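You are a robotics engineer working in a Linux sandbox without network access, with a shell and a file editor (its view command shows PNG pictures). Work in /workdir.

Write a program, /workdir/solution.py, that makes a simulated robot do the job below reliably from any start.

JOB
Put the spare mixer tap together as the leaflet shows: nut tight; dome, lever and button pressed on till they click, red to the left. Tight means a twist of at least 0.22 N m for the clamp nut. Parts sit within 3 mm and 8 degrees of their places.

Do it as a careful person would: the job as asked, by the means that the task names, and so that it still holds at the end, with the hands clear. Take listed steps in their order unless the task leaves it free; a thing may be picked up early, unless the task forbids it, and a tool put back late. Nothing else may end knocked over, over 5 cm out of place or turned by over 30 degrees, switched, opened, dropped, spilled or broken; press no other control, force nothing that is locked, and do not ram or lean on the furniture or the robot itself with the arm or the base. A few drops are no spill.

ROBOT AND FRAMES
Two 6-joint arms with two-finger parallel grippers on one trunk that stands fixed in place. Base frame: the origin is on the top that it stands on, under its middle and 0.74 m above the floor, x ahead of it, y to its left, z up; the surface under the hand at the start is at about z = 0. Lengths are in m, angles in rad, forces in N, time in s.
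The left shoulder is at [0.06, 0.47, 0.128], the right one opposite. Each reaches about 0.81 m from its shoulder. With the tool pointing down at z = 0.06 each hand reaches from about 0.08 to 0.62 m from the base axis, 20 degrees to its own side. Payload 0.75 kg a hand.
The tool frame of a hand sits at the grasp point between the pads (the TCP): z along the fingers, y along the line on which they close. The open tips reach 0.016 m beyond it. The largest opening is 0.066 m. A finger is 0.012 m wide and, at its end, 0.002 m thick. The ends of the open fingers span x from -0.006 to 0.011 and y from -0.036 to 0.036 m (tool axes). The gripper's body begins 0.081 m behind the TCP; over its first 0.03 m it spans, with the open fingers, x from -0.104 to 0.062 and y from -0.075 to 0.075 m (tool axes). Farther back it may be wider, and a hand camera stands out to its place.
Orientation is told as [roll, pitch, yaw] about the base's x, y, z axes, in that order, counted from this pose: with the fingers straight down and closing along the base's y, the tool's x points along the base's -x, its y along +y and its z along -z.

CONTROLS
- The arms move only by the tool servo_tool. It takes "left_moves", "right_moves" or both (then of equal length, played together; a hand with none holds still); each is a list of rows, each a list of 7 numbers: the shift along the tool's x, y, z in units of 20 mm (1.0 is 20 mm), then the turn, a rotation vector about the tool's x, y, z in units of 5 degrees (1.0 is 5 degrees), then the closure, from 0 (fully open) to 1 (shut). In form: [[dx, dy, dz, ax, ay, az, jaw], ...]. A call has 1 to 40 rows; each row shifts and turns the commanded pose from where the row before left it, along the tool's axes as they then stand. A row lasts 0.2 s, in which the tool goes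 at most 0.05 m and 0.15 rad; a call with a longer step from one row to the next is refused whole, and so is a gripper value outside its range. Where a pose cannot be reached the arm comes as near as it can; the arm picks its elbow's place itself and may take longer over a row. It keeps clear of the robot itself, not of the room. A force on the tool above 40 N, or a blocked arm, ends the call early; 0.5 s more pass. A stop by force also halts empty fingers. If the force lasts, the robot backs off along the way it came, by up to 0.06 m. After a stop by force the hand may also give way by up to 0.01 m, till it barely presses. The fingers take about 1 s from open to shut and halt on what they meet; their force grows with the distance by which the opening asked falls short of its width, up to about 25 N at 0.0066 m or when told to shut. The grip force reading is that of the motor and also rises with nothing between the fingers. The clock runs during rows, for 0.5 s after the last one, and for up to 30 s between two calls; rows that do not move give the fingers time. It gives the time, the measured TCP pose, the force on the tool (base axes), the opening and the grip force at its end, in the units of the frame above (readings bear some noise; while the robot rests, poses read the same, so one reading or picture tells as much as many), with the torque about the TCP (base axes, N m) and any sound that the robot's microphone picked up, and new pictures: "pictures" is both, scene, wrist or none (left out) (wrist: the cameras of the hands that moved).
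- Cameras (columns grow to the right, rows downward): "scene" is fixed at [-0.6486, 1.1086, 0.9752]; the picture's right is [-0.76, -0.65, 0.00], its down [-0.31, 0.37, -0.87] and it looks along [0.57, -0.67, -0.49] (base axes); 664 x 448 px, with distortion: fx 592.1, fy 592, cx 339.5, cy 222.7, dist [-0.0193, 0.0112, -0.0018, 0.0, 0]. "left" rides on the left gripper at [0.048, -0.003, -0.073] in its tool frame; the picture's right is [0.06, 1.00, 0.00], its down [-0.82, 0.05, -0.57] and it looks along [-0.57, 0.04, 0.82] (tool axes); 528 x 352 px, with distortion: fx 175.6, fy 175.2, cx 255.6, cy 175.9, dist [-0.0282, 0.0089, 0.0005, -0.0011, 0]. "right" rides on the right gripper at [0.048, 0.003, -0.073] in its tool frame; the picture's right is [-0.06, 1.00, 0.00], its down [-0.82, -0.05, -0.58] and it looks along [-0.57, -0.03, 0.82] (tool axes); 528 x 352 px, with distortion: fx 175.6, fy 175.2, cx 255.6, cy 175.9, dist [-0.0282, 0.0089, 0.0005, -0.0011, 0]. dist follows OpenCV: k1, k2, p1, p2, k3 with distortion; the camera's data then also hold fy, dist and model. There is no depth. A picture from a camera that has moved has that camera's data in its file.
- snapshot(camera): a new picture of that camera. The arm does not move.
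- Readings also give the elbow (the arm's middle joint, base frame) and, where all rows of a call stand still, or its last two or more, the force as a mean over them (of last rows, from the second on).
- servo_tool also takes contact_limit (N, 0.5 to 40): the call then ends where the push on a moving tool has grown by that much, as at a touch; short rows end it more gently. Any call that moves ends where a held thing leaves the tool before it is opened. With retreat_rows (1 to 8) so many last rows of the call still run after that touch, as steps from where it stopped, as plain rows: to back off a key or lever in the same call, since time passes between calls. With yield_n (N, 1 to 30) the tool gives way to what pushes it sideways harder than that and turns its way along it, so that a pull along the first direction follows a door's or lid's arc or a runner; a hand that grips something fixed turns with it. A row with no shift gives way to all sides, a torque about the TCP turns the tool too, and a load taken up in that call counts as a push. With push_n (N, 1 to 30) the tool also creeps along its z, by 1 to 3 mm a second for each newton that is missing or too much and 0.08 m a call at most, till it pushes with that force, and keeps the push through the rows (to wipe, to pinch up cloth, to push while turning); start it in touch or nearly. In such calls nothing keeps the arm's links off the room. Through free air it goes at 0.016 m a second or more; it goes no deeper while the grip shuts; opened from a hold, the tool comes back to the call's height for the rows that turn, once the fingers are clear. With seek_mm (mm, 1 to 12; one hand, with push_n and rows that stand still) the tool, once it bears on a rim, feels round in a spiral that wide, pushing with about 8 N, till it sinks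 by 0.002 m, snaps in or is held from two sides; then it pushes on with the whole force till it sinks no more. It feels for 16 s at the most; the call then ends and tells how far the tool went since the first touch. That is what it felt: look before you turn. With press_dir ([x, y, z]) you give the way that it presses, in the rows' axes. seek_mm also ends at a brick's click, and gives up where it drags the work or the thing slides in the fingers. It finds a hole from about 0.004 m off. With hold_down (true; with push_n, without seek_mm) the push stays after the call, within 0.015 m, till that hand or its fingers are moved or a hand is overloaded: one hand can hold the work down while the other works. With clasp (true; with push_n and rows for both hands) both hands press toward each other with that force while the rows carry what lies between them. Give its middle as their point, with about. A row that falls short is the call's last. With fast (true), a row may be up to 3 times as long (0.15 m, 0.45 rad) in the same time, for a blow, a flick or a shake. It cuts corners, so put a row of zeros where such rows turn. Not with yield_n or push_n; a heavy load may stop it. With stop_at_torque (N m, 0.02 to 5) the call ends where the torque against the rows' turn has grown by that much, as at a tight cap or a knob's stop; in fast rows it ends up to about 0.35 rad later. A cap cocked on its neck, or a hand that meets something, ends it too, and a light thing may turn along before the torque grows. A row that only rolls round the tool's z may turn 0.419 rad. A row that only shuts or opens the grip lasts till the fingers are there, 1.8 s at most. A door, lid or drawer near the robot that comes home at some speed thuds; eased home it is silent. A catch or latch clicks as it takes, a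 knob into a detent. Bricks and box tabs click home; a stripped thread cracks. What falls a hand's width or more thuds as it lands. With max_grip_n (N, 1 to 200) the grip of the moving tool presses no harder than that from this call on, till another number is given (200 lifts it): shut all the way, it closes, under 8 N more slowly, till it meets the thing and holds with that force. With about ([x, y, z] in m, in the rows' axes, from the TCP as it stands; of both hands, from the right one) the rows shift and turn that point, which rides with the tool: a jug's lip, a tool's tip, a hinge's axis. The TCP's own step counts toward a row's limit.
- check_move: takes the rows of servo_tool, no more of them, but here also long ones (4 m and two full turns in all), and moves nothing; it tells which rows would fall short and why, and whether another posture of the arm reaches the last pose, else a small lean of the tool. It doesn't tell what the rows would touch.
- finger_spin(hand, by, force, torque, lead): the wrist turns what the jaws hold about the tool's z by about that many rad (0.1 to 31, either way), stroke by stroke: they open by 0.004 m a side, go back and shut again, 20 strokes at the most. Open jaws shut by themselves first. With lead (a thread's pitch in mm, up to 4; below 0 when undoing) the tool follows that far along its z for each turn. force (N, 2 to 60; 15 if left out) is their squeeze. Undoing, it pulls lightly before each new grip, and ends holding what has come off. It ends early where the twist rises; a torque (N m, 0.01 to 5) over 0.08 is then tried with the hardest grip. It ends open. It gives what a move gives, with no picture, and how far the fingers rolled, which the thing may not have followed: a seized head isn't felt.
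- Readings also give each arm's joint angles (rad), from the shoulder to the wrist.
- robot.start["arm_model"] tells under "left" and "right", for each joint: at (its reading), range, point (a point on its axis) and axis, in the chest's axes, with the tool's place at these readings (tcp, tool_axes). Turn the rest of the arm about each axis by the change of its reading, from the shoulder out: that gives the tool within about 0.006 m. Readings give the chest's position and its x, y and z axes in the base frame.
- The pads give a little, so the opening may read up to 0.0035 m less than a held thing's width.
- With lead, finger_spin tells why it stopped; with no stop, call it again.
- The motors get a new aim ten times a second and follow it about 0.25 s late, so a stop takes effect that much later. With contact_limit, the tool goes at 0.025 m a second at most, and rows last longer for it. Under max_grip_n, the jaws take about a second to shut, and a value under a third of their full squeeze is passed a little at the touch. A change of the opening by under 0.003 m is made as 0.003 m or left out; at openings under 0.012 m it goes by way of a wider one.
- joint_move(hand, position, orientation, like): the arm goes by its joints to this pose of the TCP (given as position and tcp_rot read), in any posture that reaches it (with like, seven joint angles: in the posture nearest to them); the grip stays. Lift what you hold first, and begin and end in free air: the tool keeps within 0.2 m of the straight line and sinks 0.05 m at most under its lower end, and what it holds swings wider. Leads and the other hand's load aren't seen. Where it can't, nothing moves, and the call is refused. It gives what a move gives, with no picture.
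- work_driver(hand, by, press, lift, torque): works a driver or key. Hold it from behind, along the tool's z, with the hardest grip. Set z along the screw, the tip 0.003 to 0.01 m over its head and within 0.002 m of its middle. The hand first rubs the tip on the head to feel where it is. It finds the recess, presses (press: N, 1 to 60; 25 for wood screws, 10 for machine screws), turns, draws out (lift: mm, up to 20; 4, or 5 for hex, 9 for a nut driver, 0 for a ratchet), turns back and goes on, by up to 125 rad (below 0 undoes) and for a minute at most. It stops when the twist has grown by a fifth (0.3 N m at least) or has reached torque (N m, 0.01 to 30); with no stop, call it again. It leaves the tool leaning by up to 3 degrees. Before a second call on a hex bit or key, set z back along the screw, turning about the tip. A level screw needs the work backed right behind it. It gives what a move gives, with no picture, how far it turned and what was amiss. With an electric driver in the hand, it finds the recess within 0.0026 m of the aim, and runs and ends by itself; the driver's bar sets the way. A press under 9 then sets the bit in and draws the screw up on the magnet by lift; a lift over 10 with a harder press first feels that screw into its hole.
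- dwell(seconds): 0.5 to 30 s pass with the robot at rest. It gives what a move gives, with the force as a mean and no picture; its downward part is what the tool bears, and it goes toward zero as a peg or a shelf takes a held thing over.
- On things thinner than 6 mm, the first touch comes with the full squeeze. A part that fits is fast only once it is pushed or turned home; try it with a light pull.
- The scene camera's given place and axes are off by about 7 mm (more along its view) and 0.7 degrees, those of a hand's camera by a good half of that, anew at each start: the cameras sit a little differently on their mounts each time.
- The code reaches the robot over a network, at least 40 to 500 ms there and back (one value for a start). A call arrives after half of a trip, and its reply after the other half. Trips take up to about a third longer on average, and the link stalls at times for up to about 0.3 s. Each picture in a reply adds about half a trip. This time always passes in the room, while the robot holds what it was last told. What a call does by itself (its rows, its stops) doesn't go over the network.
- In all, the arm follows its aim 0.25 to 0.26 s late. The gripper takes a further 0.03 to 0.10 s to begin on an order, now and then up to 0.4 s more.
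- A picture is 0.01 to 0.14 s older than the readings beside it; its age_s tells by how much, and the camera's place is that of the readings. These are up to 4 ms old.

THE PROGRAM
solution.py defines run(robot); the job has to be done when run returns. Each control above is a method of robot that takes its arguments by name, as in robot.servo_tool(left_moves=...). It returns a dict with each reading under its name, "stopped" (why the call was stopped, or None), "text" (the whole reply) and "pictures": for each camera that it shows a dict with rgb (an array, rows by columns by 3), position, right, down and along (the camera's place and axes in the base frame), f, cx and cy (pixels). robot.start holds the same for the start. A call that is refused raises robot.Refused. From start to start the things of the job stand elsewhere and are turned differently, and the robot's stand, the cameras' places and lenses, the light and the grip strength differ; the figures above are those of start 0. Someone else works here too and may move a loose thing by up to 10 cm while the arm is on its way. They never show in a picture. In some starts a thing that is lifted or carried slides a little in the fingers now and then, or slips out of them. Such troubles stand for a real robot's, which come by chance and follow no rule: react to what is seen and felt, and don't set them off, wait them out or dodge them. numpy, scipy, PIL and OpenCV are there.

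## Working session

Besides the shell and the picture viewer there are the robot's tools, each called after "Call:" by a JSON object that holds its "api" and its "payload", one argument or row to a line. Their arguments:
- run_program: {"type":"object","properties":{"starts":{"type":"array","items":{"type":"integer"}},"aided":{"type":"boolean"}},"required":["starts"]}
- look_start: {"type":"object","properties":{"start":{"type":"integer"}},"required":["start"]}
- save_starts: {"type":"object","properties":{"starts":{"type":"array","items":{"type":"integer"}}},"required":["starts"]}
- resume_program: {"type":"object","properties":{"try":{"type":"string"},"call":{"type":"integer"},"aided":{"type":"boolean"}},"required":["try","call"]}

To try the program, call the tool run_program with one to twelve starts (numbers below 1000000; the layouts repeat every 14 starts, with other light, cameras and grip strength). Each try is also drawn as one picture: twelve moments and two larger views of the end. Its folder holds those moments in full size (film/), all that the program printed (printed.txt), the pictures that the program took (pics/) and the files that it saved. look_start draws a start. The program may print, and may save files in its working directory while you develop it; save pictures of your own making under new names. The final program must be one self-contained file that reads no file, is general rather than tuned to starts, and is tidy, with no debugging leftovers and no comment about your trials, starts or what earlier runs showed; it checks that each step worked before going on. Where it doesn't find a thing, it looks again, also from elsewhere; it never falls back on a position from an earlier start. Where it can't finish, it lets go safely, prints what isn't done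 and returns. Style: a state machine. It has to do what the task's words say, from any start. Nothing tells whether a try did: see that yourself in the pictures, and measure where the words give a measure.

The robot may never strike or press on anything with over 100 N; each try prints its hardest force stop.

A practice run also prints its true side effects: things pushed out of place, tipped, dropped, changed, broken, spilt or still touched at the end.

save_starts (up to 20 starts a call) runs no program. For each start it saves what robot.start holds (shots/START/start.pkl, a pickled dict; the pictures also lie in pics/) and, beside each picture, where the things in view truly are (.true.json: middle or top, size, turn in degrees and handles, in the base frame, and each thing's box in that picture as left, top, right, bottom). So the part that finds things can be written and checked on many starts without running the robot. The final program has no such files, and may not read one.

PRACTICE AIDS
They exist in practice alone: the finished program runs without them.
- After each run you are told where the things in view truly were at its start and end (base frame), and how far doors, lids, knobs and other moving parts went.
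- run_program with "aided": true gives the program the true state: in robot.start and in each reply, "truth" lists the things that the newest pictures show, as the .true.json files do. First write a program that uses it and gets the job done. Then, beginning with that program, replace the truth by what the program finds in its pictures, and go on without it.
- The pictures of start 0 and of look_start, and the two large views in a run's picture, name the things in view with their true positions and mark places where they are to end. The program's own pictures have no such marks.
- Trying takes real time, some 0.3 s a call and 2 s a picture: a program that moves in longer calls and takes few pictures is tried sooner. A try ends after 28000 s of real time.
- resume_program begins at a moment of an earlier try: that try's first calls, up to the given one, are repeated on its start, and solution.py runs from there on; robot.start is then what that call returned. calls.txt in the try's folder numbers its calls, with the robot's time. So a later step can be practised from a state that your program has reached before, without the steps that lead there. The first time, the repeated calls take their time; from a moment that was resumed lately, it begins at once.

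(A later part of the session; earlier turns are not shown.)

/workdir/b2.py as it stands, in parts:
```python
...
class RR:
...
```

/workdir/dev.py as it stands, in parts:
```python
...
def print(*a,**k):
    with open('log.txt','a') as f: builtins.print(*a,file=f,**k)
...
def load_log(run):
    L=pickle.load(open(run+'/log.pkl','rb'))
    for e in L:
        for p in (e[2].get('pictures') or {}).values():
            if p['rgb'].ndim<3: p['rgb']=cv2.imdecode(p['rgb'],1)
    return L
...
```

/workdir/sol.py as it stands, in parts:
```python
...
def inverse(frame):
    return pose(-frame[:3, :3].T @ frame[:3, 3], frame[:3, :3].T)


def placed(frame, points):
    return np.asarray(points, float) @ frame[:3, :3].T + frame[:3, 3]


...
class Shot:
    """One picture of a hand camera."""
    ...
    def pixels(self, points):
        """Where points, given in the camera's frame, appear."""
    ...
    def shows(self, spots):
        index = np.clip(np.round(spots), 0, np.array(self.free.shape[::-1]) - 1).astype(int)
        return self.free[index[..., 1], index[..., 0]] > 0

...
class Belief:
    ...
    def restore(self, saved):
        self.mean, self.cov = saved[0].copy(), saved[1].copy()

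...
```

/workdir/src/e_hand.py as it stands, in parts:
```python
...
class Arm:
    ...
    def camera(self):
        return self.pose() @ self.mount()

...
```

Call:
{"api": "run_program", "payload": {
  "starts": [1,2,5,7,8,10],
  "aided": true
}}

```text
start 1: the program ran to its end; ended at 358 s after 179 calls; force stops 0; side effects: none; picture: runs/068_start1/film.png
truly, at the start (base frame, m): tap body middle [0.29, -0.002, 0.054], turned 135.0 degrees; base seal middle [0.249, 0.197, 0.014], turned -91.0 degrees; chrome plinth middle [0.252, -0.218, 0.009], turned -89.0 degrees; bearing ring middle [0.337, 0.196, 0.015], turned -91.0 degrees; swivel spout middle [0.371, 0.283, 0.033], turned -91.0 degrees; bearing ring middle [0.425, 0.194, 0.015], turned -91.0 degrees; tap cartridge middle [0.428, -0.303, 0.036], turned -89.0 degrees; clamp nut middle [0.34, -0.216, 0.012], turned -89.0 degrees; chrome dome middle [0.428, -0.214, 0.015], turned -89.0 degrees; tap lever middle [0.294, -0.305, 0.018], turned -89.0 degrees; index button middle [0.26, 0.381, 0.006], turned 152.0 degrees; yellow tray middle [0.341, -0.26, 0.006], turned -89.0 degrees; green tray middle [0.337, 0.24, 0.013], turned -91.0 degrees; tap leaflet middle [0.604, -0.001, 0.133], turned -90.0 degrees; yellow tea towel middle [0.288, -0.587, 0.028], its own corners [[0.285, -0.63, 0.001], [0.256, -0.708, 0.001], [0.338, -0.592, 0.001], [0.334, -0.452, 0.001]], 19% lying open
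truly, at the end (base frame, m): tap body middle [0.29, -0.002, 0.054], turned 135.0 degrees; base seal middle [0.249, 0.197, 0.014], turned -91.0 degrees; chrome plinth middle [0.251, -0.225, 0.009], turned -93.0 degrees; bearing ring middle [0.336, 0.197, 0.015], turned -88.0 degrees; swivel spout middle [0.287, 0.161, 0.03], turned -101.0 degrees; bearing ring middle [0.425, 0.194, 0.015], turned -91.0 degrees; tap cartridge middle [0.372, -0.102, 0.032], turned -87.0 degrees; clamp nut middle [0.106, -0.133, 0.008], turned -143.0 degrees; chrome dome middle [0.362, -0.111, 0.045], turned -55.0 degrees; tap lever middle [0.231, -0.194, 0.024], turned 118.0 degrees; index button middle [0.261, 0.124, 0.012], turned 105.0 degrees; yellow tray middle [0.342, -0.261, 0.006], turned -88.0 degrees; green tray middle [0.337, 0.24, 0.013], turned -91.0 degrees; yellow tea towel middle [0.288, -0.587, 0.028], its own corners [[0.285, -0.63, 0.001], [0.256, -0.708, 0.001], [0.338, -0.592, 0.001], [0.334, -0.452, 0.001]], 19% lying open

start 2: the program ran to its end; ended at 351 s after 168 calls; force stops 0; side effects: none; picture: runs/068_start2/film.png
truly, at the start (base frame, m): tap body middle [0.36, -0.014, 0.054], turned 50.0 degrees; base seal middle [0.252, 0.191, 0.014], turned -90.0 degrees; chrome plinth middle [0.243, -0.206, 0.009], turned -91.0 degrees; bearing ring middle [0.34, 0.191, 0.015], turned -90.0 degrees; swivel spout middle [0.372, 0.279, 0.033], turned -90.0 degrees; bearing ring middle [0.428, 0.191, 0.015], turned -90.0 degrees; tap cartridge middle [0.416, -0.296, 0.036], turned -91.0 degrees; clamp nut middle [0.331, -0.207, 0.012], turned -91.0 degrees; chrome dome middle [0.419, -0.208, 0.015], turned -91.0 degrees;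 tap lever middle [0.282, -0.294, 0.018], turned -91.0 degrees; index button middle [0.23, 0.359, 0.006], turned -160.0 degrees; green tray middle [0.34, 0.235, 0.013], turned -90.0 degrees; yellow tray middle [0.33, -0.251, 0.006], turned -91.0 degrees; tap leaflet middle [0.615, -0.015, 0.133], turned -90.0 degrees
truly, at the end (base frame, m): tap body middle [0.36, -0.014, 0.054], turned 50.0 degrees; base seal middle [0.249, 0.186, 0.014], turned -85.0 degrees; chrome plinth middle [0.243, -0.206, 0.009], turned -91.0 degrees; bearing ring middle [0.339, 0.191, 0.019], turned -90.0 degrees; swivel spout middle [0.297, 0.155, 0.029], turned 95.0 degrees; bearing ring middle [0.429, 0.192, 0.015], turned -91.0 degrees; tap cartridge middle [0.232, -0.085, 0.032], turned -91.0 degrees; clamp nut middle [0.383, -0.133, 0.028], turned -92.0 degrees; chrome dome middle [0.407, -0.133, 0.018], turned -89.0 degrees; tap lever middle [0.282, -0.294, 0.018], turned -91.0 degrees; index button middle [0.373, 0.209, 0.01], turned -105.0 degrees; yellow tray middle [0.33, -0.251, 0.006], turned -91.0 degrees; green tray middle [0.34, 0.235, 0.013], turned -90.0 degrees; yellow tea towel middle [0.288, -0.587, 0.028], its own corners [[0.285, -0.63, 0.001], [0.256, -0.708, 0.001], [0.338, -0.592, 0.001], [0.334, -0.452, 0.001]], 19% lying open

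start 5: the program ran to its end; ended at 434 s after 196 calls; force stops 0; side effects: none; picture: runs/068_start5/film.png
truly, at the start (base frame, m): tap body middle [0.294, -0.041, 0.054], turned 3.0 degrees; base seal middle [0.256, 0.189, 0.014], turned -88.0 degrees; chrome plinth middle [0.253, -0.223, 0.009], turned -87.0 degrees; bearing ring middle [0.344, 0.192, 0.015], turned -88.0 degrees; swivel spout middle [0.373, 0.281, 0.033], turned -88.0 degrees; bearing ring middle [0.432, 0.195, 0.015], turned -88.0 degrees; tap cartridge middle [0.432, -0.301, 0.036], turned -87.0 degrees; clamp nut middle [0.341, -0.218, 0.012], turned -87.0 degrees; chrome dome middle [0.429, -0.213, 0.015], turned -87.0 degrees; tap lever middle [0.298, -0.309, 0.018], turned -87.0 degrees; index button middle [0.217, 0.272, 0.01], turned 145.0 degrees; green tray middle [0.343, 0.236, 0.013], turned -88.0 degrees; yellow tray middle [0.343, -0.262, 0.006], turned -87.0 degrees; tap leaflet middle [0.603, -0.001, 0.133], turned -90.0 degrees
truly, at the end (base frame, m): tap body middle [0.294, -0.041, 0.054], turned 3.0 degrees; base seal middle [0.261, 0.184, 0.014], turned -90.0 degrees; chrome plinth middle [0.253, -0.224, 0.009], turned -87.0 degrees; bearing ring middle [0.344, 0.192, 0.015], turned -88.0 degrees; swivel spout middle [0.224, 0.172, 0.032], turned -83.0 degrees; bearing ring middle [0.432, 0.195, 0.015], turned -88.0 degrees; tap cartridge middle [0.345, -0.181, 0.023], turned -86.0 degrees; clamp nut middle [0.351, -0.222, 0.012], turned -86.0 degrees; chrome dome middle [0.427, -0.205, 0.015], turned -89.0 degrees; tap lever middle [0.334, -0.214, 0.027], turned -80.0 degrees; index button middle [0.493, -0.024, 0.006], turned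 -168.0 degrees; yellow tray middle [0.343, -0.262, 0.006], turned -87.0 degrees; green tray middle [0.343, 0.236, 0.013], turned -88.0 degrees; yellow tea towel middle [0.288, -0.587, 0.028], its own corners [[0.285, -0.63, 0.001], [0.256, -0.708, 0.001], [0.338, -0.592, 0.001], [0.334, -0.452, 0.001]], 19% lying open

start 7: the program ran to its end; ended at 325 s after 164 calls; force stops 0; side effects: none; picture: runs/068_start7/film.png
truly, at the start (base frame, m): tap body middle [0.318, -0.013, 0.054], turned -67.0 degrees; base seal middle [0.254, 0.185, 0.014], turned -94.0 degrees; chrome plinth middle [0.242, -0.21, 0.009], turned -90.0 degrees; bearing ring middle [0.342, 0.18, 0.015], turned -94.0 degrees; swivel spout middle [0.38, 0.266, 0.033], turned -94.0 degrees; bearing ring middle [0.43, 0.175, 0.015], turned -94.0 degrees; tap cartridge middle [0.417, -0.298, 0.036], turned -90.0 degrees; clamp nut middle [0.33, -0.21, 0.012], turned -90.0 degrees; chrome dome middle [0.418, -0.21, 0.015], turned -90.0 degrees; tap lever middle [0.283, -0.298, 0.018], turned -90.0 degrees; index button middle [0.24, 0.275, 0.01], turned -94.0 degrees; green tray middle [0.345, 0.224, 0.013], turned -94.0 degrees; yellow tray middle [0.331, -0.254, 0.006], turned -90.0 degrees; tap leaflet middle [0.61, 0.004, 0.133], turned -91.0 degrees
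truly, at the end (base frame, m): tap body middle [0.318, -0.013, 0.054], turned -67.0 degrees; base seal middle [0.255, 0.186, 0.014], turned -93.0 degrees; chrome plinth middle [0.244, -0.212, 0.009], turned -91.0 degrees; bearing ring middle [0.343, 0.181, 0.015], turned -93.0 degrees; swivel spout middle [0.347, 0.12, 0.027], turned -153.0 degrees; bearing ring middle [0.432, 0.178, 0.015], turned -95.0 degrees; tap cartridge middle [0.385, -0.266, 0.036], turned -87.0 degrees; clamp nut middle [0.193, -0.195, 0.02], turned -93.0 degrees; chrome dome middle [0.379, -0.188, 0.015], turned -95.0 degrees; tap lever middle [0.205, -0.127, 0.013], turned -130.0 degrees; index button middle [0.211, 0.109, 0.006], turned 165.0 degrees; yellow tray middle [0.331, -0.254, 0.006], turned -90.0 degrees; green tray middle [0.346, 0.225, 0.013], turned -93.0 degrees; yellow tea towel middle [0.288, -0.587, 0.028], its own corners [[0.285, -0.63, 0.001], [0.256, -0.708, 0.001], [0.338, -0.592, 0.001], [0.334, -0.452, 0.001]], 19% lying open

start 8: the program ran to its end; ended at 367 s after 171 calls; force stops 0; side effects: none; picture: runs/068_start8/film.png
truly, at the start (base frame, m): tap body middle [0.328, -0.013, 0.054], turned 28.0 degrees; base seal middle [0.26, 0.174, 0.014], turned -89.0 degrees; chrome plinth middle [0.24, -0.239, 0.009], turned -83.0 degrees; bearing ring middle [0.348, 0.176, 0.015], turned -89.0 degrees; swivel spout middle [0.378, 0.265, 0.033], turned -89.0 degrees; bearing ring middle [0.436, 0.178, 0.015], turned -89.0 degrees; tap cartridge middle [0.424, -0.304, 0.036], turned -83.0 degrees; clamp nut middle [0.327, -0.227, 0.012], turned -83.0 degrees; chrome dome middle [0.414, -0.216, 0.015], turned -83.0 degrees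; tap lever middle [0.291, -0.321, 0.018], turned -83.0 degrees; index button middle [0.238, 0.262, 0.01], turned -89.0 degrees; yellow tray middle [0.333, -0.271, 0.006], turned -83.0 degrees; green tray middle [0.347, 0.22, 0.013], turned -89.0 degrees; tap leaflet middle [0.606, -0.041, 0.133], turned -91.0 degrees; yellow tea towel middle [0.288, -0.587, 0.028], its own corners [[0.285, -0.63, 0.001], [0.256, -0.708, 0.001], [0.338, -0.592, 0.001], [0.334, -0.453, 0.001]], 19% lying open
truly, at the end (base frame, m): tap body middle [0.328, -0.013, 0.054], turned 28.0 degrees; base seal middle [0.26, 0.174, 0.014], turned -89.0 degrees; chrome plinth middle [0.24, -0.239, 0.009], turned -83.0 degrees; bearing ring middle [0.347, 0.177, 0.015], turned -89.0 degrees; swivel spout middle [0.426, 0.19, 0.034], turned -87.0 degrees; bearing ring middle [0.445, 0.181, 0.014], turned -83.0 degrees; tap cartridge middle [0.424, -0.304, 0.036], turned -83.0 degrees; clamp nut middle [0.274, -0.206, 0.017], turned 113.0 degrees; chrome dome middle [0.415, -0.116, 0.011], turned -35.0 degrees; tap lever middle [0.218, -0.137, 0.014], turned -82.0 degrees; index button middle [0.278, 0.106, 0.006], turned -22.0 degrees; yellow tray middle [0.333, -0.271, 0.006], turned -83.0 degrees; green tray middle [0.347, 0.22, 0.013], turned -89.0 degrees; yellow tea towel middle [0.288, -0.587, 0.028], its own corners [[0.285, -0.63, 0.001], [0.256, -0.708, 0.001], [0.338, -0.592, 0.001], [0.334, -0.453, 0.001]], 19% lying open; tap leaflet middle [0.606, -0.041, 0.133], turned -91.0 degrees

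start 10: the program ran to its end; ended at 326 s after 170 calls; force stops 1, the hardest at 42 N; side effects: none; picture: runs/068_start10/film.png
truly, at the start (base frame, m): tap body middle [0.331, -0.007, 0.054], turned 109.0 degrees; base seal middle [0.252, 0.191, 0.014], turned -90.0 degrees; chrome plinth middle [0.249, -0.229, 0.009], turned -84.0 degrees; bearing ring middle [0.34, 0.191, 0.015], turned -90.0 degrees; swivel spout middle [0.372, 0.279, 0.033], turned -90.0 degrees; bearing ring middle [0.428, 0.191, 0.015], turned -90.0 degrees; tap cartridge middle [0.432, -0.299, 0.036], turned -84.0 degrees; clamp nut middle [0.337, -0.22, 0.012], turned -84.0 degrees; chrome dome middle [0.424, -0.212, 0.015], turned -84.0 degrees; tap lever middle [0.298, -0.313, 0.018], turned -84.0 degrees; index button middle [0.217, 0.363, 0.006], turned -86.0 degrees; green tray middle [0.34, 0.235, 0.013], turned -90.0 degrees; yellow tray middle [0.341, -0.264, 0.006], turned -84.0 degrees; tap leaflet middle [0.615, -0.015, 0.133], turned -90.0 degrees
truly, at the end (base frame, m): tap body middle [0.331, -0.007, 0.054], turned 109.0 degrees; base seal middle [0.252, 0.191, 0.014], turned -90.0 degrees; chrome plinth middle [0.252, -0.223, 0.009], turned -84.0 degrees; bearing ring middle [0.34, 0.192, 0.015], turned -89.0 degrees; swivel spout middle [0.302, 0.15, 0.028], turned 115.0 degrees; bearing ring middle [0.428, 0.191, 0.015], turned -90.0 degrees; tap cartridge middle [0.383, -0.19, 0.036], turned -93.0 degrees; clamp nut middle [0.343, -0.219, 0.012], turned -86.0 degrees; chrome dome middle [0.285, -0.209, 0.021], turned 173.0 degrees; tap lever middle [0.353, -0.157, 0.021], turned -57.0 degrees; index button middle [0.3, 0.099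, 0.006], turned 73.0 degrees; yellow tray middle [0.344, -0.258, 0.006], turned -84.0 degrees; green tray middle [0.34, 0.235, 0.013], turned -90.0 degrees; yellow tea towel middle [0.288, -0.587, 0.028], its own corners [[0.285, -0.63, 0.001], [0.256, -0.708, 0.001], [0.338, -0.592, 0.001], [0.334, -0.453, 0.001]], 19% lying open
```

```bash
cd /workdir && cat > t33.py <<'EOF'
"""scattered states: the view checkpoints with truth"""
from b2 import *
NAMES={'swivel spout':3,'tap cartridge':5,'clamp nut':6,'chrome dome':7,'tap lever':8,'index button':9}
def views(d):
    L=load_log(d)
    for p in sorted(glob.glob(d+'/ck_*')):
        n=int(p[-7:-4]); job=restore(p,RR()); h=job.hand
        yield n,job,Shot(h,L[n][2]['pictures'][h.side]),{t['name']:t for t in L[n][2]['truth']}
if __name__=='__main__':
    rows=[]
    for d in sorted(glob.glob('runs/068_*')):
        V=list(views(d)); row=[]; txt=[]
        for name in NAMES:
            best=None
            for n,job,s,T in V:
                if name in T:
                    c=np.array(T[name]['centre'])*1e3; u=s.pixels(placed(inverse(s.hand.camera()),c))
                    q=np.hypot(*(u-[256,130]))+500*(not s.shows(u+[[0,0],[12,12],[-12,12],[0,-12]]).all())
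                    if best is None or q<best[0]: best=q,u,s,T[name]
            if best is None: row.append(np.zeros((240,240,3),np.uint8)); txt.append('-'); continue
            _,u,s,t=best; k=1.8 if 'spout' in name else 2.8 if 'lever' in name else 4
            row.append(cv2.warpAffine(s.rgb[...,::-1],np.array([[k,0,120-k*u[0]],[0,k,120-k*u[1]]]),(240,240),flags=cv2.INTER_CUBIC)); txt.append(t.get('tilt'))
        rows.append(np.hstack(row)); print(d,txt)
    cv2.imwrite('v/a.png',np.vstack(rows))
EOF
python3 t33.py
```

```text
runs/068_start1 [26, 0, 180, 61, 141, 90]
runs/068_start10 [177, 0, 0, 156, 157, 180]
runs/068_start2 [158, 0, 36, 16, 0, 180]
runs/068_start5 [17, 90, 0, 0, 165, 180]
runs/068_start7 [90, 0, 4, 0, 28, 180]
runs/068_start8 [8, 0, 167, 180, 0, 180]
```

View /workdir/v/a.png

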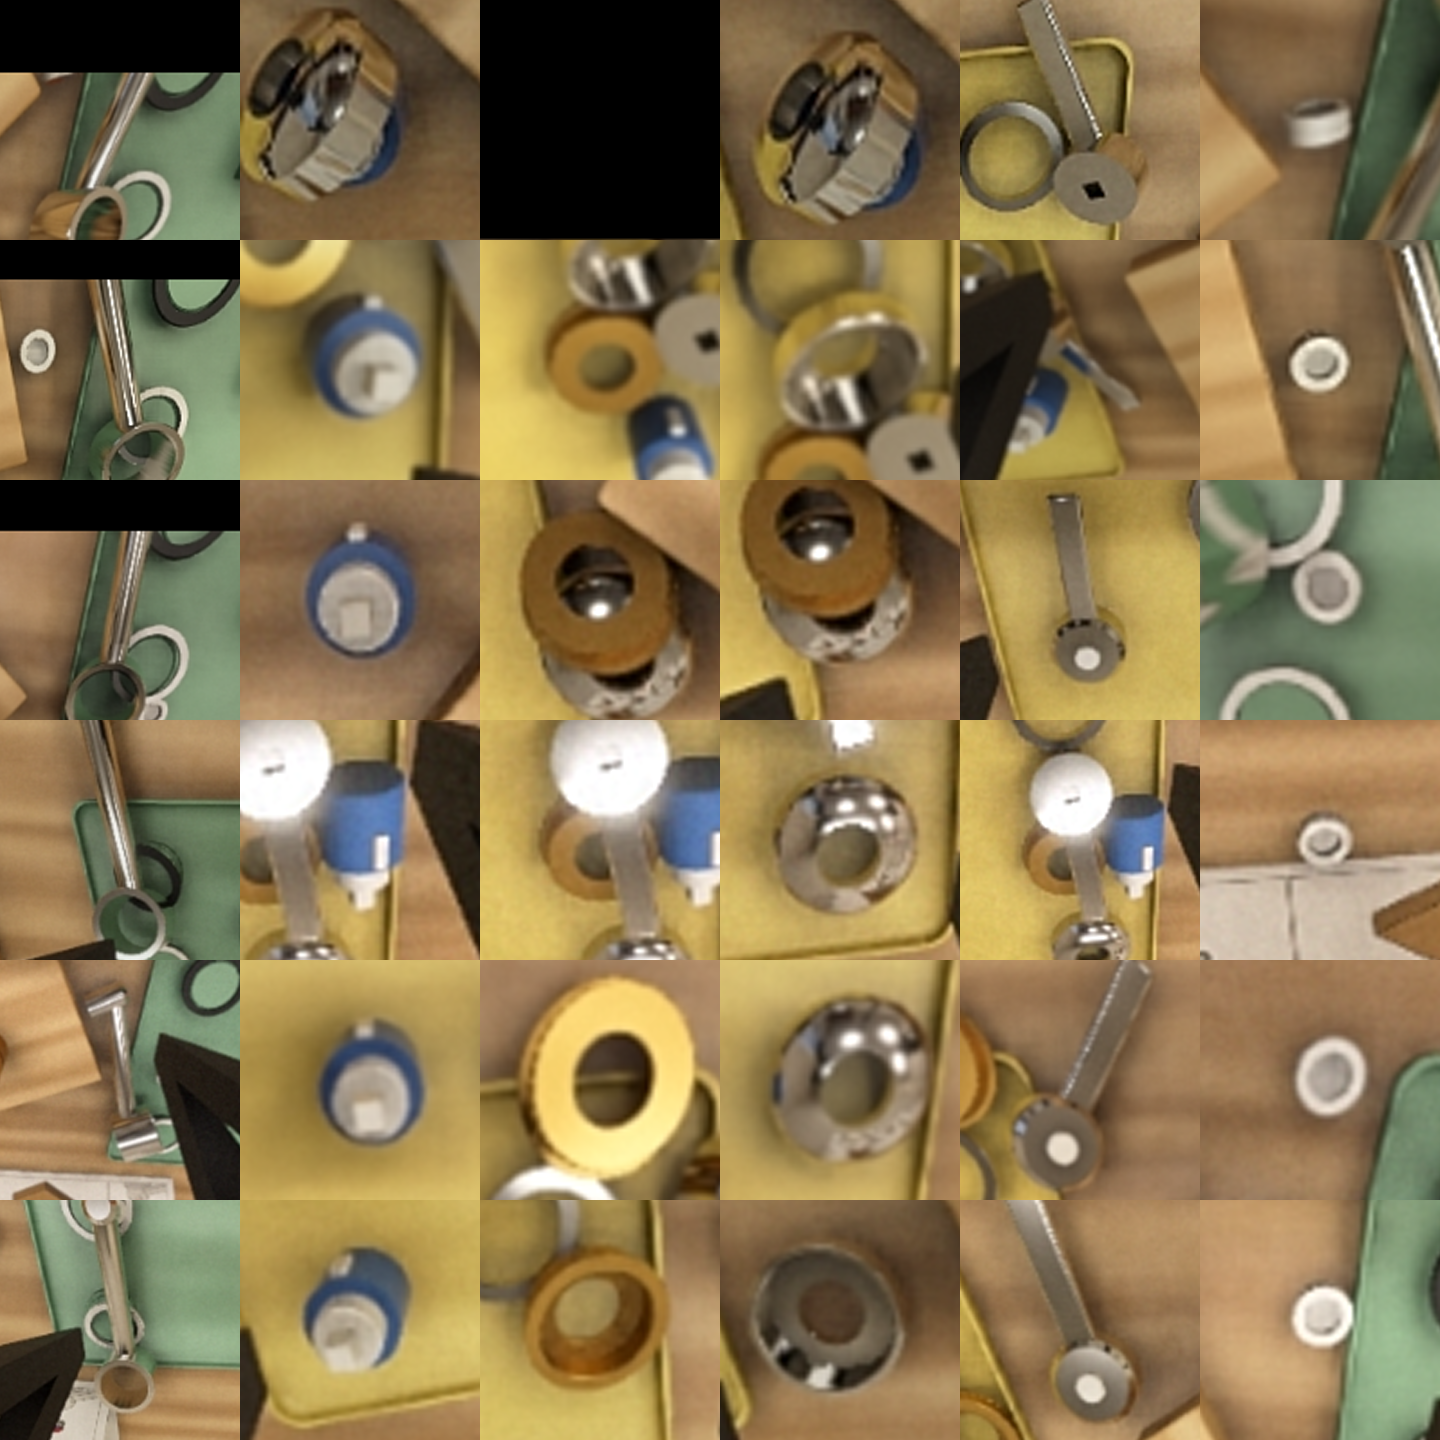

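```bash
cd /workdir && ls src && wc -l src/*.py && cat build.sh && cat src/k_job.py
```

```text
a_geom.py
b_shapes.py
c_shot.py
d_belief.py
e_hand.py
e_move.py
f_track.py
g_search.py
h_parts.py
k_job.py
  106 src/a_geom.py
  180 src/b_shapes.py
  145 src/c_shot.py
  105 src/d_belief.py
  143 src/e_hand.py
  126 src/e_move.py
  122 src/f_track.py
   89 src/g_search.py
  261 src/h_parts.py
  546 src/k_job.py
 1823 total
#!/bin/bash
# build.sh [extra files]: sol.py = library, solution.py = library + extras
cat /workdir/src/*.py > /workdir/sol.py
cat /workdir/sol.py "$@" > /workdir/solution.py
# ---------------------------------------------------------------- the job

class State(Enum):
    SURVEY = auto()
    FIND = auto()
    PICK = auto()
    CARRY = auto()
    SET = auto()
    FASTEN = auto()
    CHECK = auto()
    RECOVER = auto()
    GIVE_UP = auto()
    CLEAR = auto()
    DONE = auto()


class Job:
    """Each state is the method of its name, and returns the next state."""

    MOST_TROUBLES = 8       # with one part

    def __init__(self, robot):
        self.robot = robot
        belief = Belief()
        self.hands = [Hand(robot, side, belief) for side in ("left", "right")]
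        self.bench = Bench(belief)
        self.hand, self.tap, self.piece = self.hands[0], self.bench.tap, self.bench.piece
        self.waiting = list(PARTS)
        self.state = State.SURVEY
        self.begin_part()

    def begin_part(self):
        self.part = self.waiting[0]
        self.bench.take_up(self.part)
        self.last_seen = np.array([330.0, 250 * self.part.side, 0])
        self.turn = 0.0             # of the piece on the tap
        self.picked_at = None
        self.fastened = False
        self.troubles = self.carries = 0

    def run(self):
        while self.state is not State.DONE:
            self.step()
        if self.waiting:
            print("Not done:", ", ".join(part.name for part in self.waiting))

    def step(self):
        try:
            self.state = getattr(self, self.state.name.lower())()
        except (Trouble, self.robot.Refused) as trouble:
            print(f"{self.part.name}, {self.state.name.lower()}: {trouble}")
            self.troubles += 1
            onward = State.RECOVER if self.troubles <= self.MOST_TROUBLES else State.GIVE_UP
            self.state = {State.GIVE_UP: State.CLEAR, State.CLEAR: State.DONE}.get(self.state, onward)

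    # -------- states

    def survey(self):
        for hand in self.hands:
            shot = Shot(hand, self.robot.start["pictures"][hand.side])
            calibrate(shot)
            self.bench.survey(shot)
        return State.FIND

    def find(self):
        if not self.tap.known:
            self.look_for(self.tap, np.array([330.0, 0, 0]))
        self.piece.forget()
        try:
            self.look_for(self.piece, self.last_seen)
        except Trouble:
            if self.carries and self.is_on_tap():
                return State.FASTEN
            self.troubles += 3
            raise
        self.last_seen = self.piece.pose()[:3, 3]
        if self.part.shape is CARTRIDGE:
            self.find_key()
        return State.PICK

    def pick(self):
        part, piece = self.part, self.piece
        favoured = (0, 0, 0.9, -0.9, 1.6)[self.troubles % 5]
        plans = [(best_grip(hand, self.bench, part, part.grips, favoured), hand) for hand in self.hands]
        plans = [(plan[0] + 0.3 * (hand.sign * self.last_seen[1] < 0), plan[1], hand) for plan, hand in plans if plan]
        if not plans:
            raise Trouble("no hand can take it to the tap")
        _, axes, hand = min(plans, key=lambda plan: plan[0])
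        self.use(hand)
        hand.gap = WIDEST
        over = part.height - part.hold + part.depth

        def goal(gap):
            """The open hand with a gap between its tips and the piece."""
            return raised(grip_pose(part, piece.pose(), axes), over + min(gap, 15)) @ pose(-UP * max(gap - 15, 0))

        self.travel(goal(100))
        self.look(piece)
        hand.move(goal(45))
        self.look(piece)
        if part.pad and tilt_of(piece.pose()) < 0.1:
            self.settle()
        if part.shape is SEAL:
            axes = self.free_seal()
        hand.move(goal(12), pace=10)
        self.look(piece)
        hand.gap = part.approach
        hand.move(goal(4), pace=4, onward=True)
        hand.home_in(goal(-over), 2.5 if part.pad else 1.2)
        self.look()
        upright = pose(piece.pose()[:3, 3]) @ turned(yaw_of(piece.pose()))
        hand.grip(0, part.force)
        if part.shape is SEAL:
            piece.put(inverse(grip_pose(part, upright, axes)) @ upright, doubt(2, 2, 0.06), hand)
        else:
            piece.hand_over(hand, doubt(1.2, 0.6, part.wobble, 0.02))
        self.feel()
        self.picked_at = hand.pose()
        hand.move(raised(self.picked_at, 7), pace=3)
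        hand.move(raised(self.picked_at, 45), pace=10, onward=True)
        piece.loosen(doubt(0.3, 0.3, part.wobble, 0.005))
        self.look(piece)
        self.carries = 0
        return State.CARRY

    def carry(self):
        hand = self.hand
        self.carries += 1
        for _ in range(3):
            plan = best_turn(hand, self.bench, self.part, self.piece.local(), 0.5)
            if plan is None:
                raise Trouble("the tap is out of reach with this grip")
            self.turn = plan[1]
            self.travel(self.holding_at(self.bench.clearance()))
            self.tap.loosen(doubt(2, 0, 0, 0.02))
            self.piece.loosen(doubt(0.3, 0.3, self.part.wobble, 0.005))
            if self.look(self.piece)[self.tap]:
                return State.SET
            self.look_for(self.tap, self.tap.pose()[:3, 3])
            self.use(hand)
        raise Trouble("the tap is not seen under it")

    def set(self):
        hand, part = self.hand, self.part
        hand.move(self.holding_at(part.rim + 14), pace=6)
        self.look(self.piece, self.tap)
        for shift, twist in (((0, 0), 0), ((0, 0), 0), ((0.7, 0), 2), ((-0.7, 0), -2), ((0, 0.7), 4), ((0, -0.7), -4)):
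            def goal(height):
                return self.holding_at(height, shift, np.radians(twist))

            for gap in (9, 7):
                hand.move(goal(part.rim + gap), pace=3, onward=True)
                self.look(self.piece, self.tap)
            if self.lay_seal() if part.shape is SEAL else self.slide_on(goal):
                return State.FASTEN
            hand.move(goal(part.rim + 9), pace=4)
            self.tap.loosen(doubt(1, 0, 0, 0.01))
            self.piece.loosen(doubt(0.7, 1, part.wobble + 0.005, 0.02))
            self.look(self.piece, self.tap)
        raise Trouble("it does not go onto the tap")

    def fasten(self):
        part = self.part
        if part.shape is NUT:
            self.fastened = self.screw()
        elif part.clicks:
            if part.shape is BUTTON and not self.fastened:
                self.swing()
            self.fastened = self.fastened or self.press(50)
        else:
            if part.rest > part.seat or not self.is_seated():
                self.press(42 if part.rest > part.seat else 22)
            if part.shape is SPOUT:
                self.swing()
            self.fastened = True
        return State.CHECK

    def check(self):
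        part, bench = self.part, self.bench
        self.inspect()
        turn = yaw_of(self.piece.local())
        if not self.is_seated():
            raise Trouble("it is not down in its place")
        if not self.fastened:
            raise Trouble("it is not fast")
        if abs(turn) > 0.1 and (part.keyed or part.swivels):
            raise Trouble("it does not face the front")
        bench.seated.append((part, self.resting(part.seat, turn)))
        bench.restack()
        self.piece.forget()
        self.waiting.pop(0)
        if not self.waiting:
            return State.CLEAR
        self.begin_part()
        return State.FIND

    def recover(self):
        hand, piece = self.hand, self.piece
        if piece.parent is hand and self.holds():
            if self.carries < 2:
                return State.CARRY
            self.put_down()
        if piece.known:
            self.last_seen = piece.pose()[:3, 3]
        at_tap = piece.parent and np.hypot(*(self.last_seen - self.tap.pose()[:3, 3])[:2]) < 45
        if piece.parent is hand:
            piece.forget()
        hand.grip(hand.opening + 14)
        self.withdraw()
        return State.FASTEN if at_tap and self.is_on_tap() else State.FIND

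    def give_up(self):
        if self.piece.parent is self.hand and self.holds():
            self.put_down()
        return State.CLEAR

    def clear(self):
        self.hand.grip(WIDEST)
        self.park()
        return State.DONE

    # -------- getting about

    def lowest(self, tool):
        """The height of the fingertips or of the foot of their load."""
        height = placed(tool, TIPS)[2]
        return min(height, (tool @ self.piece.local())[2, 3]) if self.piece.parent is self.hand else height

    def level(self):
        """The height at which the hand passes over all things."""
        top = self.part.rest + self.part.height if self.piece.parent is self.tap else 0
        return max(self.bench.clearance(), top + MARGIN)

    def lifted(self, tool):
        above = raised(tool, max(self.level() - self.lowest(tool), 0))
        return above if self.hand.posture(above) is not None else self.hand.stance(placed(above, TIPS))

    def withdraw(self):
        self.hand.move(self.lifted(self.hand.pose()), pace=12)

    def travel(self, goal):
        if goal is None:
            raise Trouble("a place is out of reach")
        self.hand.move(self.lifted(self.hand.pose()), self.lifted(goal), goal)

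    def park(self):
        hand = self.hand
        place = pose((230, 300 * hand.sign, 230), tool_axes(-0.6 * hand.sign, 0))
        if np.linalg.norm(difference(place, hand.pose())[:3]) > 30:
            self.travel(place)

    def use(self, hand):
        """Works on with this hand, and has the other out of its way."""
        self.hand = self.hands[hand is self.hands[0]]
        self.park()
        self.hand = hand

    # -------- looking

    def look(self, *needed):
        found = self.bench.update(self.hand.shot())
        if self.piece.parent is self.hand:
            self.feel()
        for thing in needed:
            if not found[thing]:
                raise Trouble(f"the {thing.name} is not seen where it should be")
        return found

    def look_for(self, thing, guess):
        """Takes the empty hands from view to view, those near a guess first, till they have found a thing."""
        views = [(hand, pose((x, y * hand.sign, 210), tool_axes(0, 0))) for hand in self.hands
                 for x in (190, 280, 370, 450) for y in (60, 250, 380) if self.piece.parent is not hand]
        views = sorted((view for view in views if view[0].reaches(view[1])),
                       key=lambda view: np.abs(view[1][:2, 3] - guess[:2]) @ [1, 0.7])
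        for hand, view in views:
            self.use(hand)
            hand.gap = WIDEST
            self.travel(view)
            shot = hand.shot()
            found = self.bench.survey(shot)
            if found[thing] or thing is self.piece and self.bench.spot(thing, shot, self.part.pad):
                return
        raise Trouble(f"the {thing.name} is nowhere to be seen")

    def settle(self):
        """Decides from its height whether the piece is on its pad."""
        frame = self.piece.pose()
        floor = self.bench.floor(frame[None, :3, 3])[0]
        surprise = min((floor + pad - frame[2, 3] for pad in (0, self.part.pad)), key=abs)
        self.piece.belief.measure(np.linalg.solve(twist_map(frame), self.piece.jacobian())[2:3], [surprise], [0.3])

    def find_key(self):
        """Tells where the cartridge has its key, by looking at its flank from side after side."""
        hand, piece = self.hand, self.piece
        for side in np.radians([180, 90, 270, 0, 135, 225, 45, 315]):
            middle, yaw = piece.pose()[:3, 3], side + np.pi / 2
            yaw += np.pi * (abs(wrap(yaw - hand.outward(middle))) > np.pi / 2)
            view = pose(middle + 125 * heading(side) + 35 * heading(yaw) + UP * 110, tool_axes(yaw, 0))
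            if hand.reaches(view) and self.bench.leaves_room(view) and hand.clears_body(view):
                self.travel(view)
                shot = hand.shot()
                turn = key_turn(shot, piece.pose()) if self.bench.update(shot)[piece] else None
                if turn is not None:
                    piece.put(piece.pose() @ turned(turn), doubt(2, 0.3, 0.003, 0.05))
                    self.bench.update(shot)
                    return
        raise Trouble("the cartridge's key is not seen")

    def view_tap(self):
        """Looks at the tap aslant.  Returns the picture and what was found in it."""
        for _ in range(2):
            above = self.bench.on_axis(self.level())
            self.withdraw()
            self.hand.gap = WIDEST
            self.travel(self.hand.stance(above - 70 * heading(self.hand.outward(above))))
            self.tap.loosen(doubt(1.5, 0, 0, 0.015))
            shot = self.hand.shot()
            found = self.bench.update(shot)
            if found[self.tap]:
                return shot, found
            self.look_for(self.tap, above)
        raise Trouble("the tap is not seen")

    def inspect(self):
        if not self.is_on_tap():
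            raise Trouble("it is not seen on the tap")

    def is_on_tap(self):
        shot, found = self.view_tap()
        return found[self.piece] or self.bench.spot_on_tap(self.part, shot, self.turn)

    def is_seated(self):
        frame = self.piece.local()
        return frame[2, 3] < self.part.seat + 3 and tilt_of(frame) < 0.12

    # -------- handling

    def regard(self, grips):
        plan = best_grip(self.hand, self.bench, self.part, grips)
        if plan is None:
            raise Trouble("the hand cannot take it to the tap")
        return plan[1]

    def holds(self):
        return -4 < self.hand.opening - self.part.width < 3

    def feel(self):
        if not self.holds():
            raise Trouble("the fingers do not hold it")

    def free_seal(self):
        """Tips the seal off its peg with one finger, so that its wall can be pinched.  Returns the axes for that."""
        hand, piece = self.hand, self.piece
        middle, normal = piece.pose()[:3, 3], piece.pose()[:3, 2]
        tray_yaw = yaw_of(self.bench.trays[0].pose()) if self.bench.trays[0].known else 0
        yaw = tray_yaw + np.round((hand.outward(middle) - tray_yaw) / (np.pi / 6)) * np.pi / 6
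        side, axes = heading(yaw - np.pi / 2), tool_axes(yaw, 0) @ rotation([-np.pi / 6, 0, 0])

        def finger_at(radius, height):
            return pose(piece.pose()[:3, 3] + radius * side + UP * height - axes @ [3, -12, 16.5], axes)

        if tilt_of(piece.pose()) > 0.1:
            yaw = np.arctan2(normal[1], normal[0]) - np.pi / 2
        elif middle[2] > self.bench.floor(middle[None])[0] + 4:
            hand.gap = 24
            for step, pace in (((45, 38), 30), ((34, 10), 8)):
                hand.move(finger_at(*step), pace=pace)
                self.look(piece)
            for step in ((30, -4), (23.5, -4.5)):
                hand.move(finger_at(*step), pace=3, onward=True)
            hand.move(finger_at(23.5, 1), finger_at(18, 6), pace=2, onward=True)
            hand.move(finger_at(24, 8), finger_at(26, 23), pace=4)
            piece.put(pose(piece.pose()[:3, 3] - 7.5 * side, rotation(0.27 * np.cross(side, UP))), doubt(2, 1.5, 0.07))
        hand.gap = 20
        return self.regard([(yaw - yaw_of(piece.pose()), 0)])

    def resting(self, height, turn):
        """The piece's pose on the tap when it is let go."""
        return pose(UP * height) @ turned(turn) @ (SPOUT_DROOP if self.part.shape is SPOUT else np.eye(4))

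    def holding_at(self, height, shift=(0, 0), twist=0.0):
        """The tool's pose that holds the piece upright at a height on the tap."""
        return self.tap.pose() @ pose((*shift, height)) @ turned(self.turn + twist) @ inverse(self.piece.local())

    def lay_seal(self):
        """Lets the seal go in line with the rim, which the fingertips cannot pass.  Returns whether it did."""
        level = self.holding_at(BODY_TOP)
        toward_fingers = unit((placed(level, TIPS) - self.bench.on_axis(BODY_TOP)) * [1, 1, 0])
        goal = pose(0.8 * toward_fingers + UP * (self.bench.on_axis(BODY_TOP)[2] - self.lowest(level) + 2.7)) @ level
        self.hand.home_in(goal, 1.8, 0.7, 10)
        if not self.hand.is_at(goal, 1.0, 2.5):
            return False
        self.let_go(self.part.rest, doubt(1, 1.5, 0.1))
        self.inspect()
        return True

    def slide_on(self, goal):
        """Lowers the piece onto the tap.  Returns whether it went on, and is let go."""
        hand, part, clicks = self.hand, self.part, self.hand.clicks
        if not hand.is_at(goal(part.rim + 5), 0.6, 4):
            hand.home_in(goal(part.rim + 5), 4, 0.6)
        height = hand.sink(goal, part.rim + 4, part.rest - 2 * (part.shape is not BUTTON), 12)
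        self.fastened = hand.clicks > clicks
        self.feel()
        if height > max(part.rim - 4, part.rest + 2.5) or height > part.rest + 4 and part.rest > part.seat:
            return False
        self.let_go(max(part.rest, height - 4), doubt(0.3, 1.5, 0.006, 0.05))
        self.inspect()
        return True

    def let_go(self, height, sigmas):
        """Opens, and takes the piece to be at this height on the tap."""
        frame = self.resting(height, yaw_of(inverse(self.tap.pose()) @ self.piece.pose()))
        self.hand.grip(self.part.width + (9 if self.part.shape is SEAL else 14))
        self.piece.put(frame, sigmas, self.tap)

    def put_down(self):
        """Sets what the hand still holds down where it came from, and opens."""
        self.travel(raised(self.picked_at, 20))
        self.hand.sink(lambda height: raised(self.picked_at, height), 20, -8, 6)
        self.piece.forget()
        self.hand.grip(self.part.width + 14)
        self.withdraw()

    def over_tap(self):
        """Brings a hand over the tap that need not lean far, its fingers along the slope of the piece if it has one.

        Returns the tool's axes."""
        above, normal, options = self.bench.on_axis(self.level()), self.piece.pose()[:3, 2], []
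        for hand in self.hands:
            for roll in (0, 0.5, -0.5, 1, -1, 1.5, -1.5) if tilt_of(self.piece.pose()) > 0.06 else (0,):
                yaw = hand.outward(above) + roll
                tool = hand.stance(above, yaw)
                if tool is not None:
                    cost = np.arccos(-tool[2, 2]) + 0.1 * (hand is not self.hand) + 0.1 * abs(roll)
                    options.append((cost + 3 * abs(normal @ heading(yaw)), hand, tool))
        if not options:
            raise Trouble("the tap is out of reach")
        _, hand, tool = min(options, key=lambda option: option[0])
        self.use(hand)
        hand.gap = WIDEST
        self.travel(tool)
        self.look(self.tap)
        return tool[:3, :3]

    def press(self, lead):
        """Presses the piece down with both fingertips; a ring that has caught on the rim is first pressed level.

        Returns whether it clicked."""
        axes = self.over_tap()
        hand, part, piece = self.hand, self.part, self.piece
        gap, top = part.press

        def goal(height):
            return tips_at(self.bench.on_axis(height), axes)

        begin, clicks = max(piece.local()[2, 3] + part.height, BODY_TOP + 3) + 6, hand.clicks
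        caught = gap == RIM_GAP and tilt_of(piece.local()) > 0.2 and piece.local()[2, 3] > BODY_TOP - 15
        hand.gap = gap - 7 * caught
        hand.move(goal(begin + 9), pace=8)
        self.look(self.tap)
        hand.home_in(goal(begin), 4)
        height = begin
        if caught:
            height = hand.sink(goal, begin, BODY_TOP - 6, 8)
            hand.grip(gap)
        height = hand.sink(goal, height, part.seat + top - 12, lead, 10 if part.clicks and self.troubles else 4)
        hand.move(goal(begin + 9), pace=10)
        stuck = height - top > part.seat + 3
        piece.put(self.resting(height - top if stuck else part.seat, yaw_of(piece.local())),
                  doubt(0.3, 3, 0.15, 0.02) if stuck else doubt(0.3, 1.5, 0.006, 0.02), self.tap)
        return hand.clicks > clicks

    def stroke(self, turn, rise, pitch, **options):
        """Grips the piece round the tap's axis and turns it by as much of a turn as the wrist allows.

        Returns how far it turned, and whether it came to a stop that held at a second try."""
        hand, part = self.hand, self.part
        outward, height = hand.outward(self.tap.pose()[:3, 3]), self.piece.local()[2, 3]

        def goal(yaw, above):
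            return grip_pose(part, self.tap.pose() @ pose(UP * (height + rise + above)), tool_axes(yaw, lean))

        for lean, half in [(0, 2.4)] + [(lean, half) for lean in LEANS[1:] for half in (1.3, 0.9)]:
            if hand.reaches(*(goal(outward + roll, 14) for roll in (-half, 0, half))):
                break
        starts = outward + np.linspace(-half, half, 17)
        if part.shape is SPOUT:
            starts = starts[np.abs(np.sin(starts - yaw_of(self.piece.pose()))) > 0.65]
        ends = np.clip(starts + turn, outward - half, outward + half)
        best = np.argmax(np.abs(ends - starts) - 0.01 * np.abs(starts + ends - 2 * outward))
        start, end = starts[best], ends[best]

        def arc(first, last):
            return [goal(yaw, pitch * (yaw - start) / (2 * np.pi) - 1)
                    for yaw in np.linspace(first, last, int(abs(last - first) / 0.4) + 2)[1:]]

        def reached():
            return outward + wrap(tool_yaw(hand.pose()) - outward)

        hand.move(goal(outward, 14), goal(start, 14), pace=10)
        self.look(self.tap)
        hand.move(goal(start, 6), pace=4, onward=True)
        hand.home_in(goal(start, 0), 2.2)
        hand.grip(0)
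        self.feel()
        before, firm = reached(), False
        if hand.move(*arc(start, end), pace=3, onward=True, **options):
            stop = reached()
            firm = hand.move(*arc(stop, max(stop - 0.5, outward - 2.8)), pace=3, onward=True, **options)
        self.feel()
        done = reached() - before
        hand.grip(WIDEST)
        hand.move(goal(reached(), 14), goal(outward, 14), pace=8)
        frame = self.resting(max(height + pitch * done / (2 * np.pi), part.seat), yaw_of(self.piece.local()) + done)
        self.piece.put(frame, doubt(0.3, 0.5, 0.006, 0.06), self.tap)
        self.tap.loosen(doubt(2, 0, 0, 0.03))
        return done, firm

    def screw(self):
        """Turns the nut down till it is tight.  Returns whether it is."""
        self.over_tap()
        total = 0.0
        while total > -12 * np.pi:
            done, firm = self.stroke(-2 * np.pi, 1.5, NUT_PITCH, stop_at_torque=NUT_TORQUE)
            total += min(done, -1)
            if firm:
                return True
        return False

    def swing(self):
        """Turns the spout or the button till it faces the front."""
        for _ in range(4):
            turn = yaw_of(self.piece.local())
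            if abs(turn) < 0.045:
                break
            self.over_tap()
            if self.part.shape is SPOUT:
                self.stroke(swing_to_front(self.tap.pose(), turn) if abs(turn) > 0.5 else -turn, -2, 0)
            else:
                self.stroke(-turn, 1, 0)
            self.inspect()


def run(robot):
    Job(robot).run()
```

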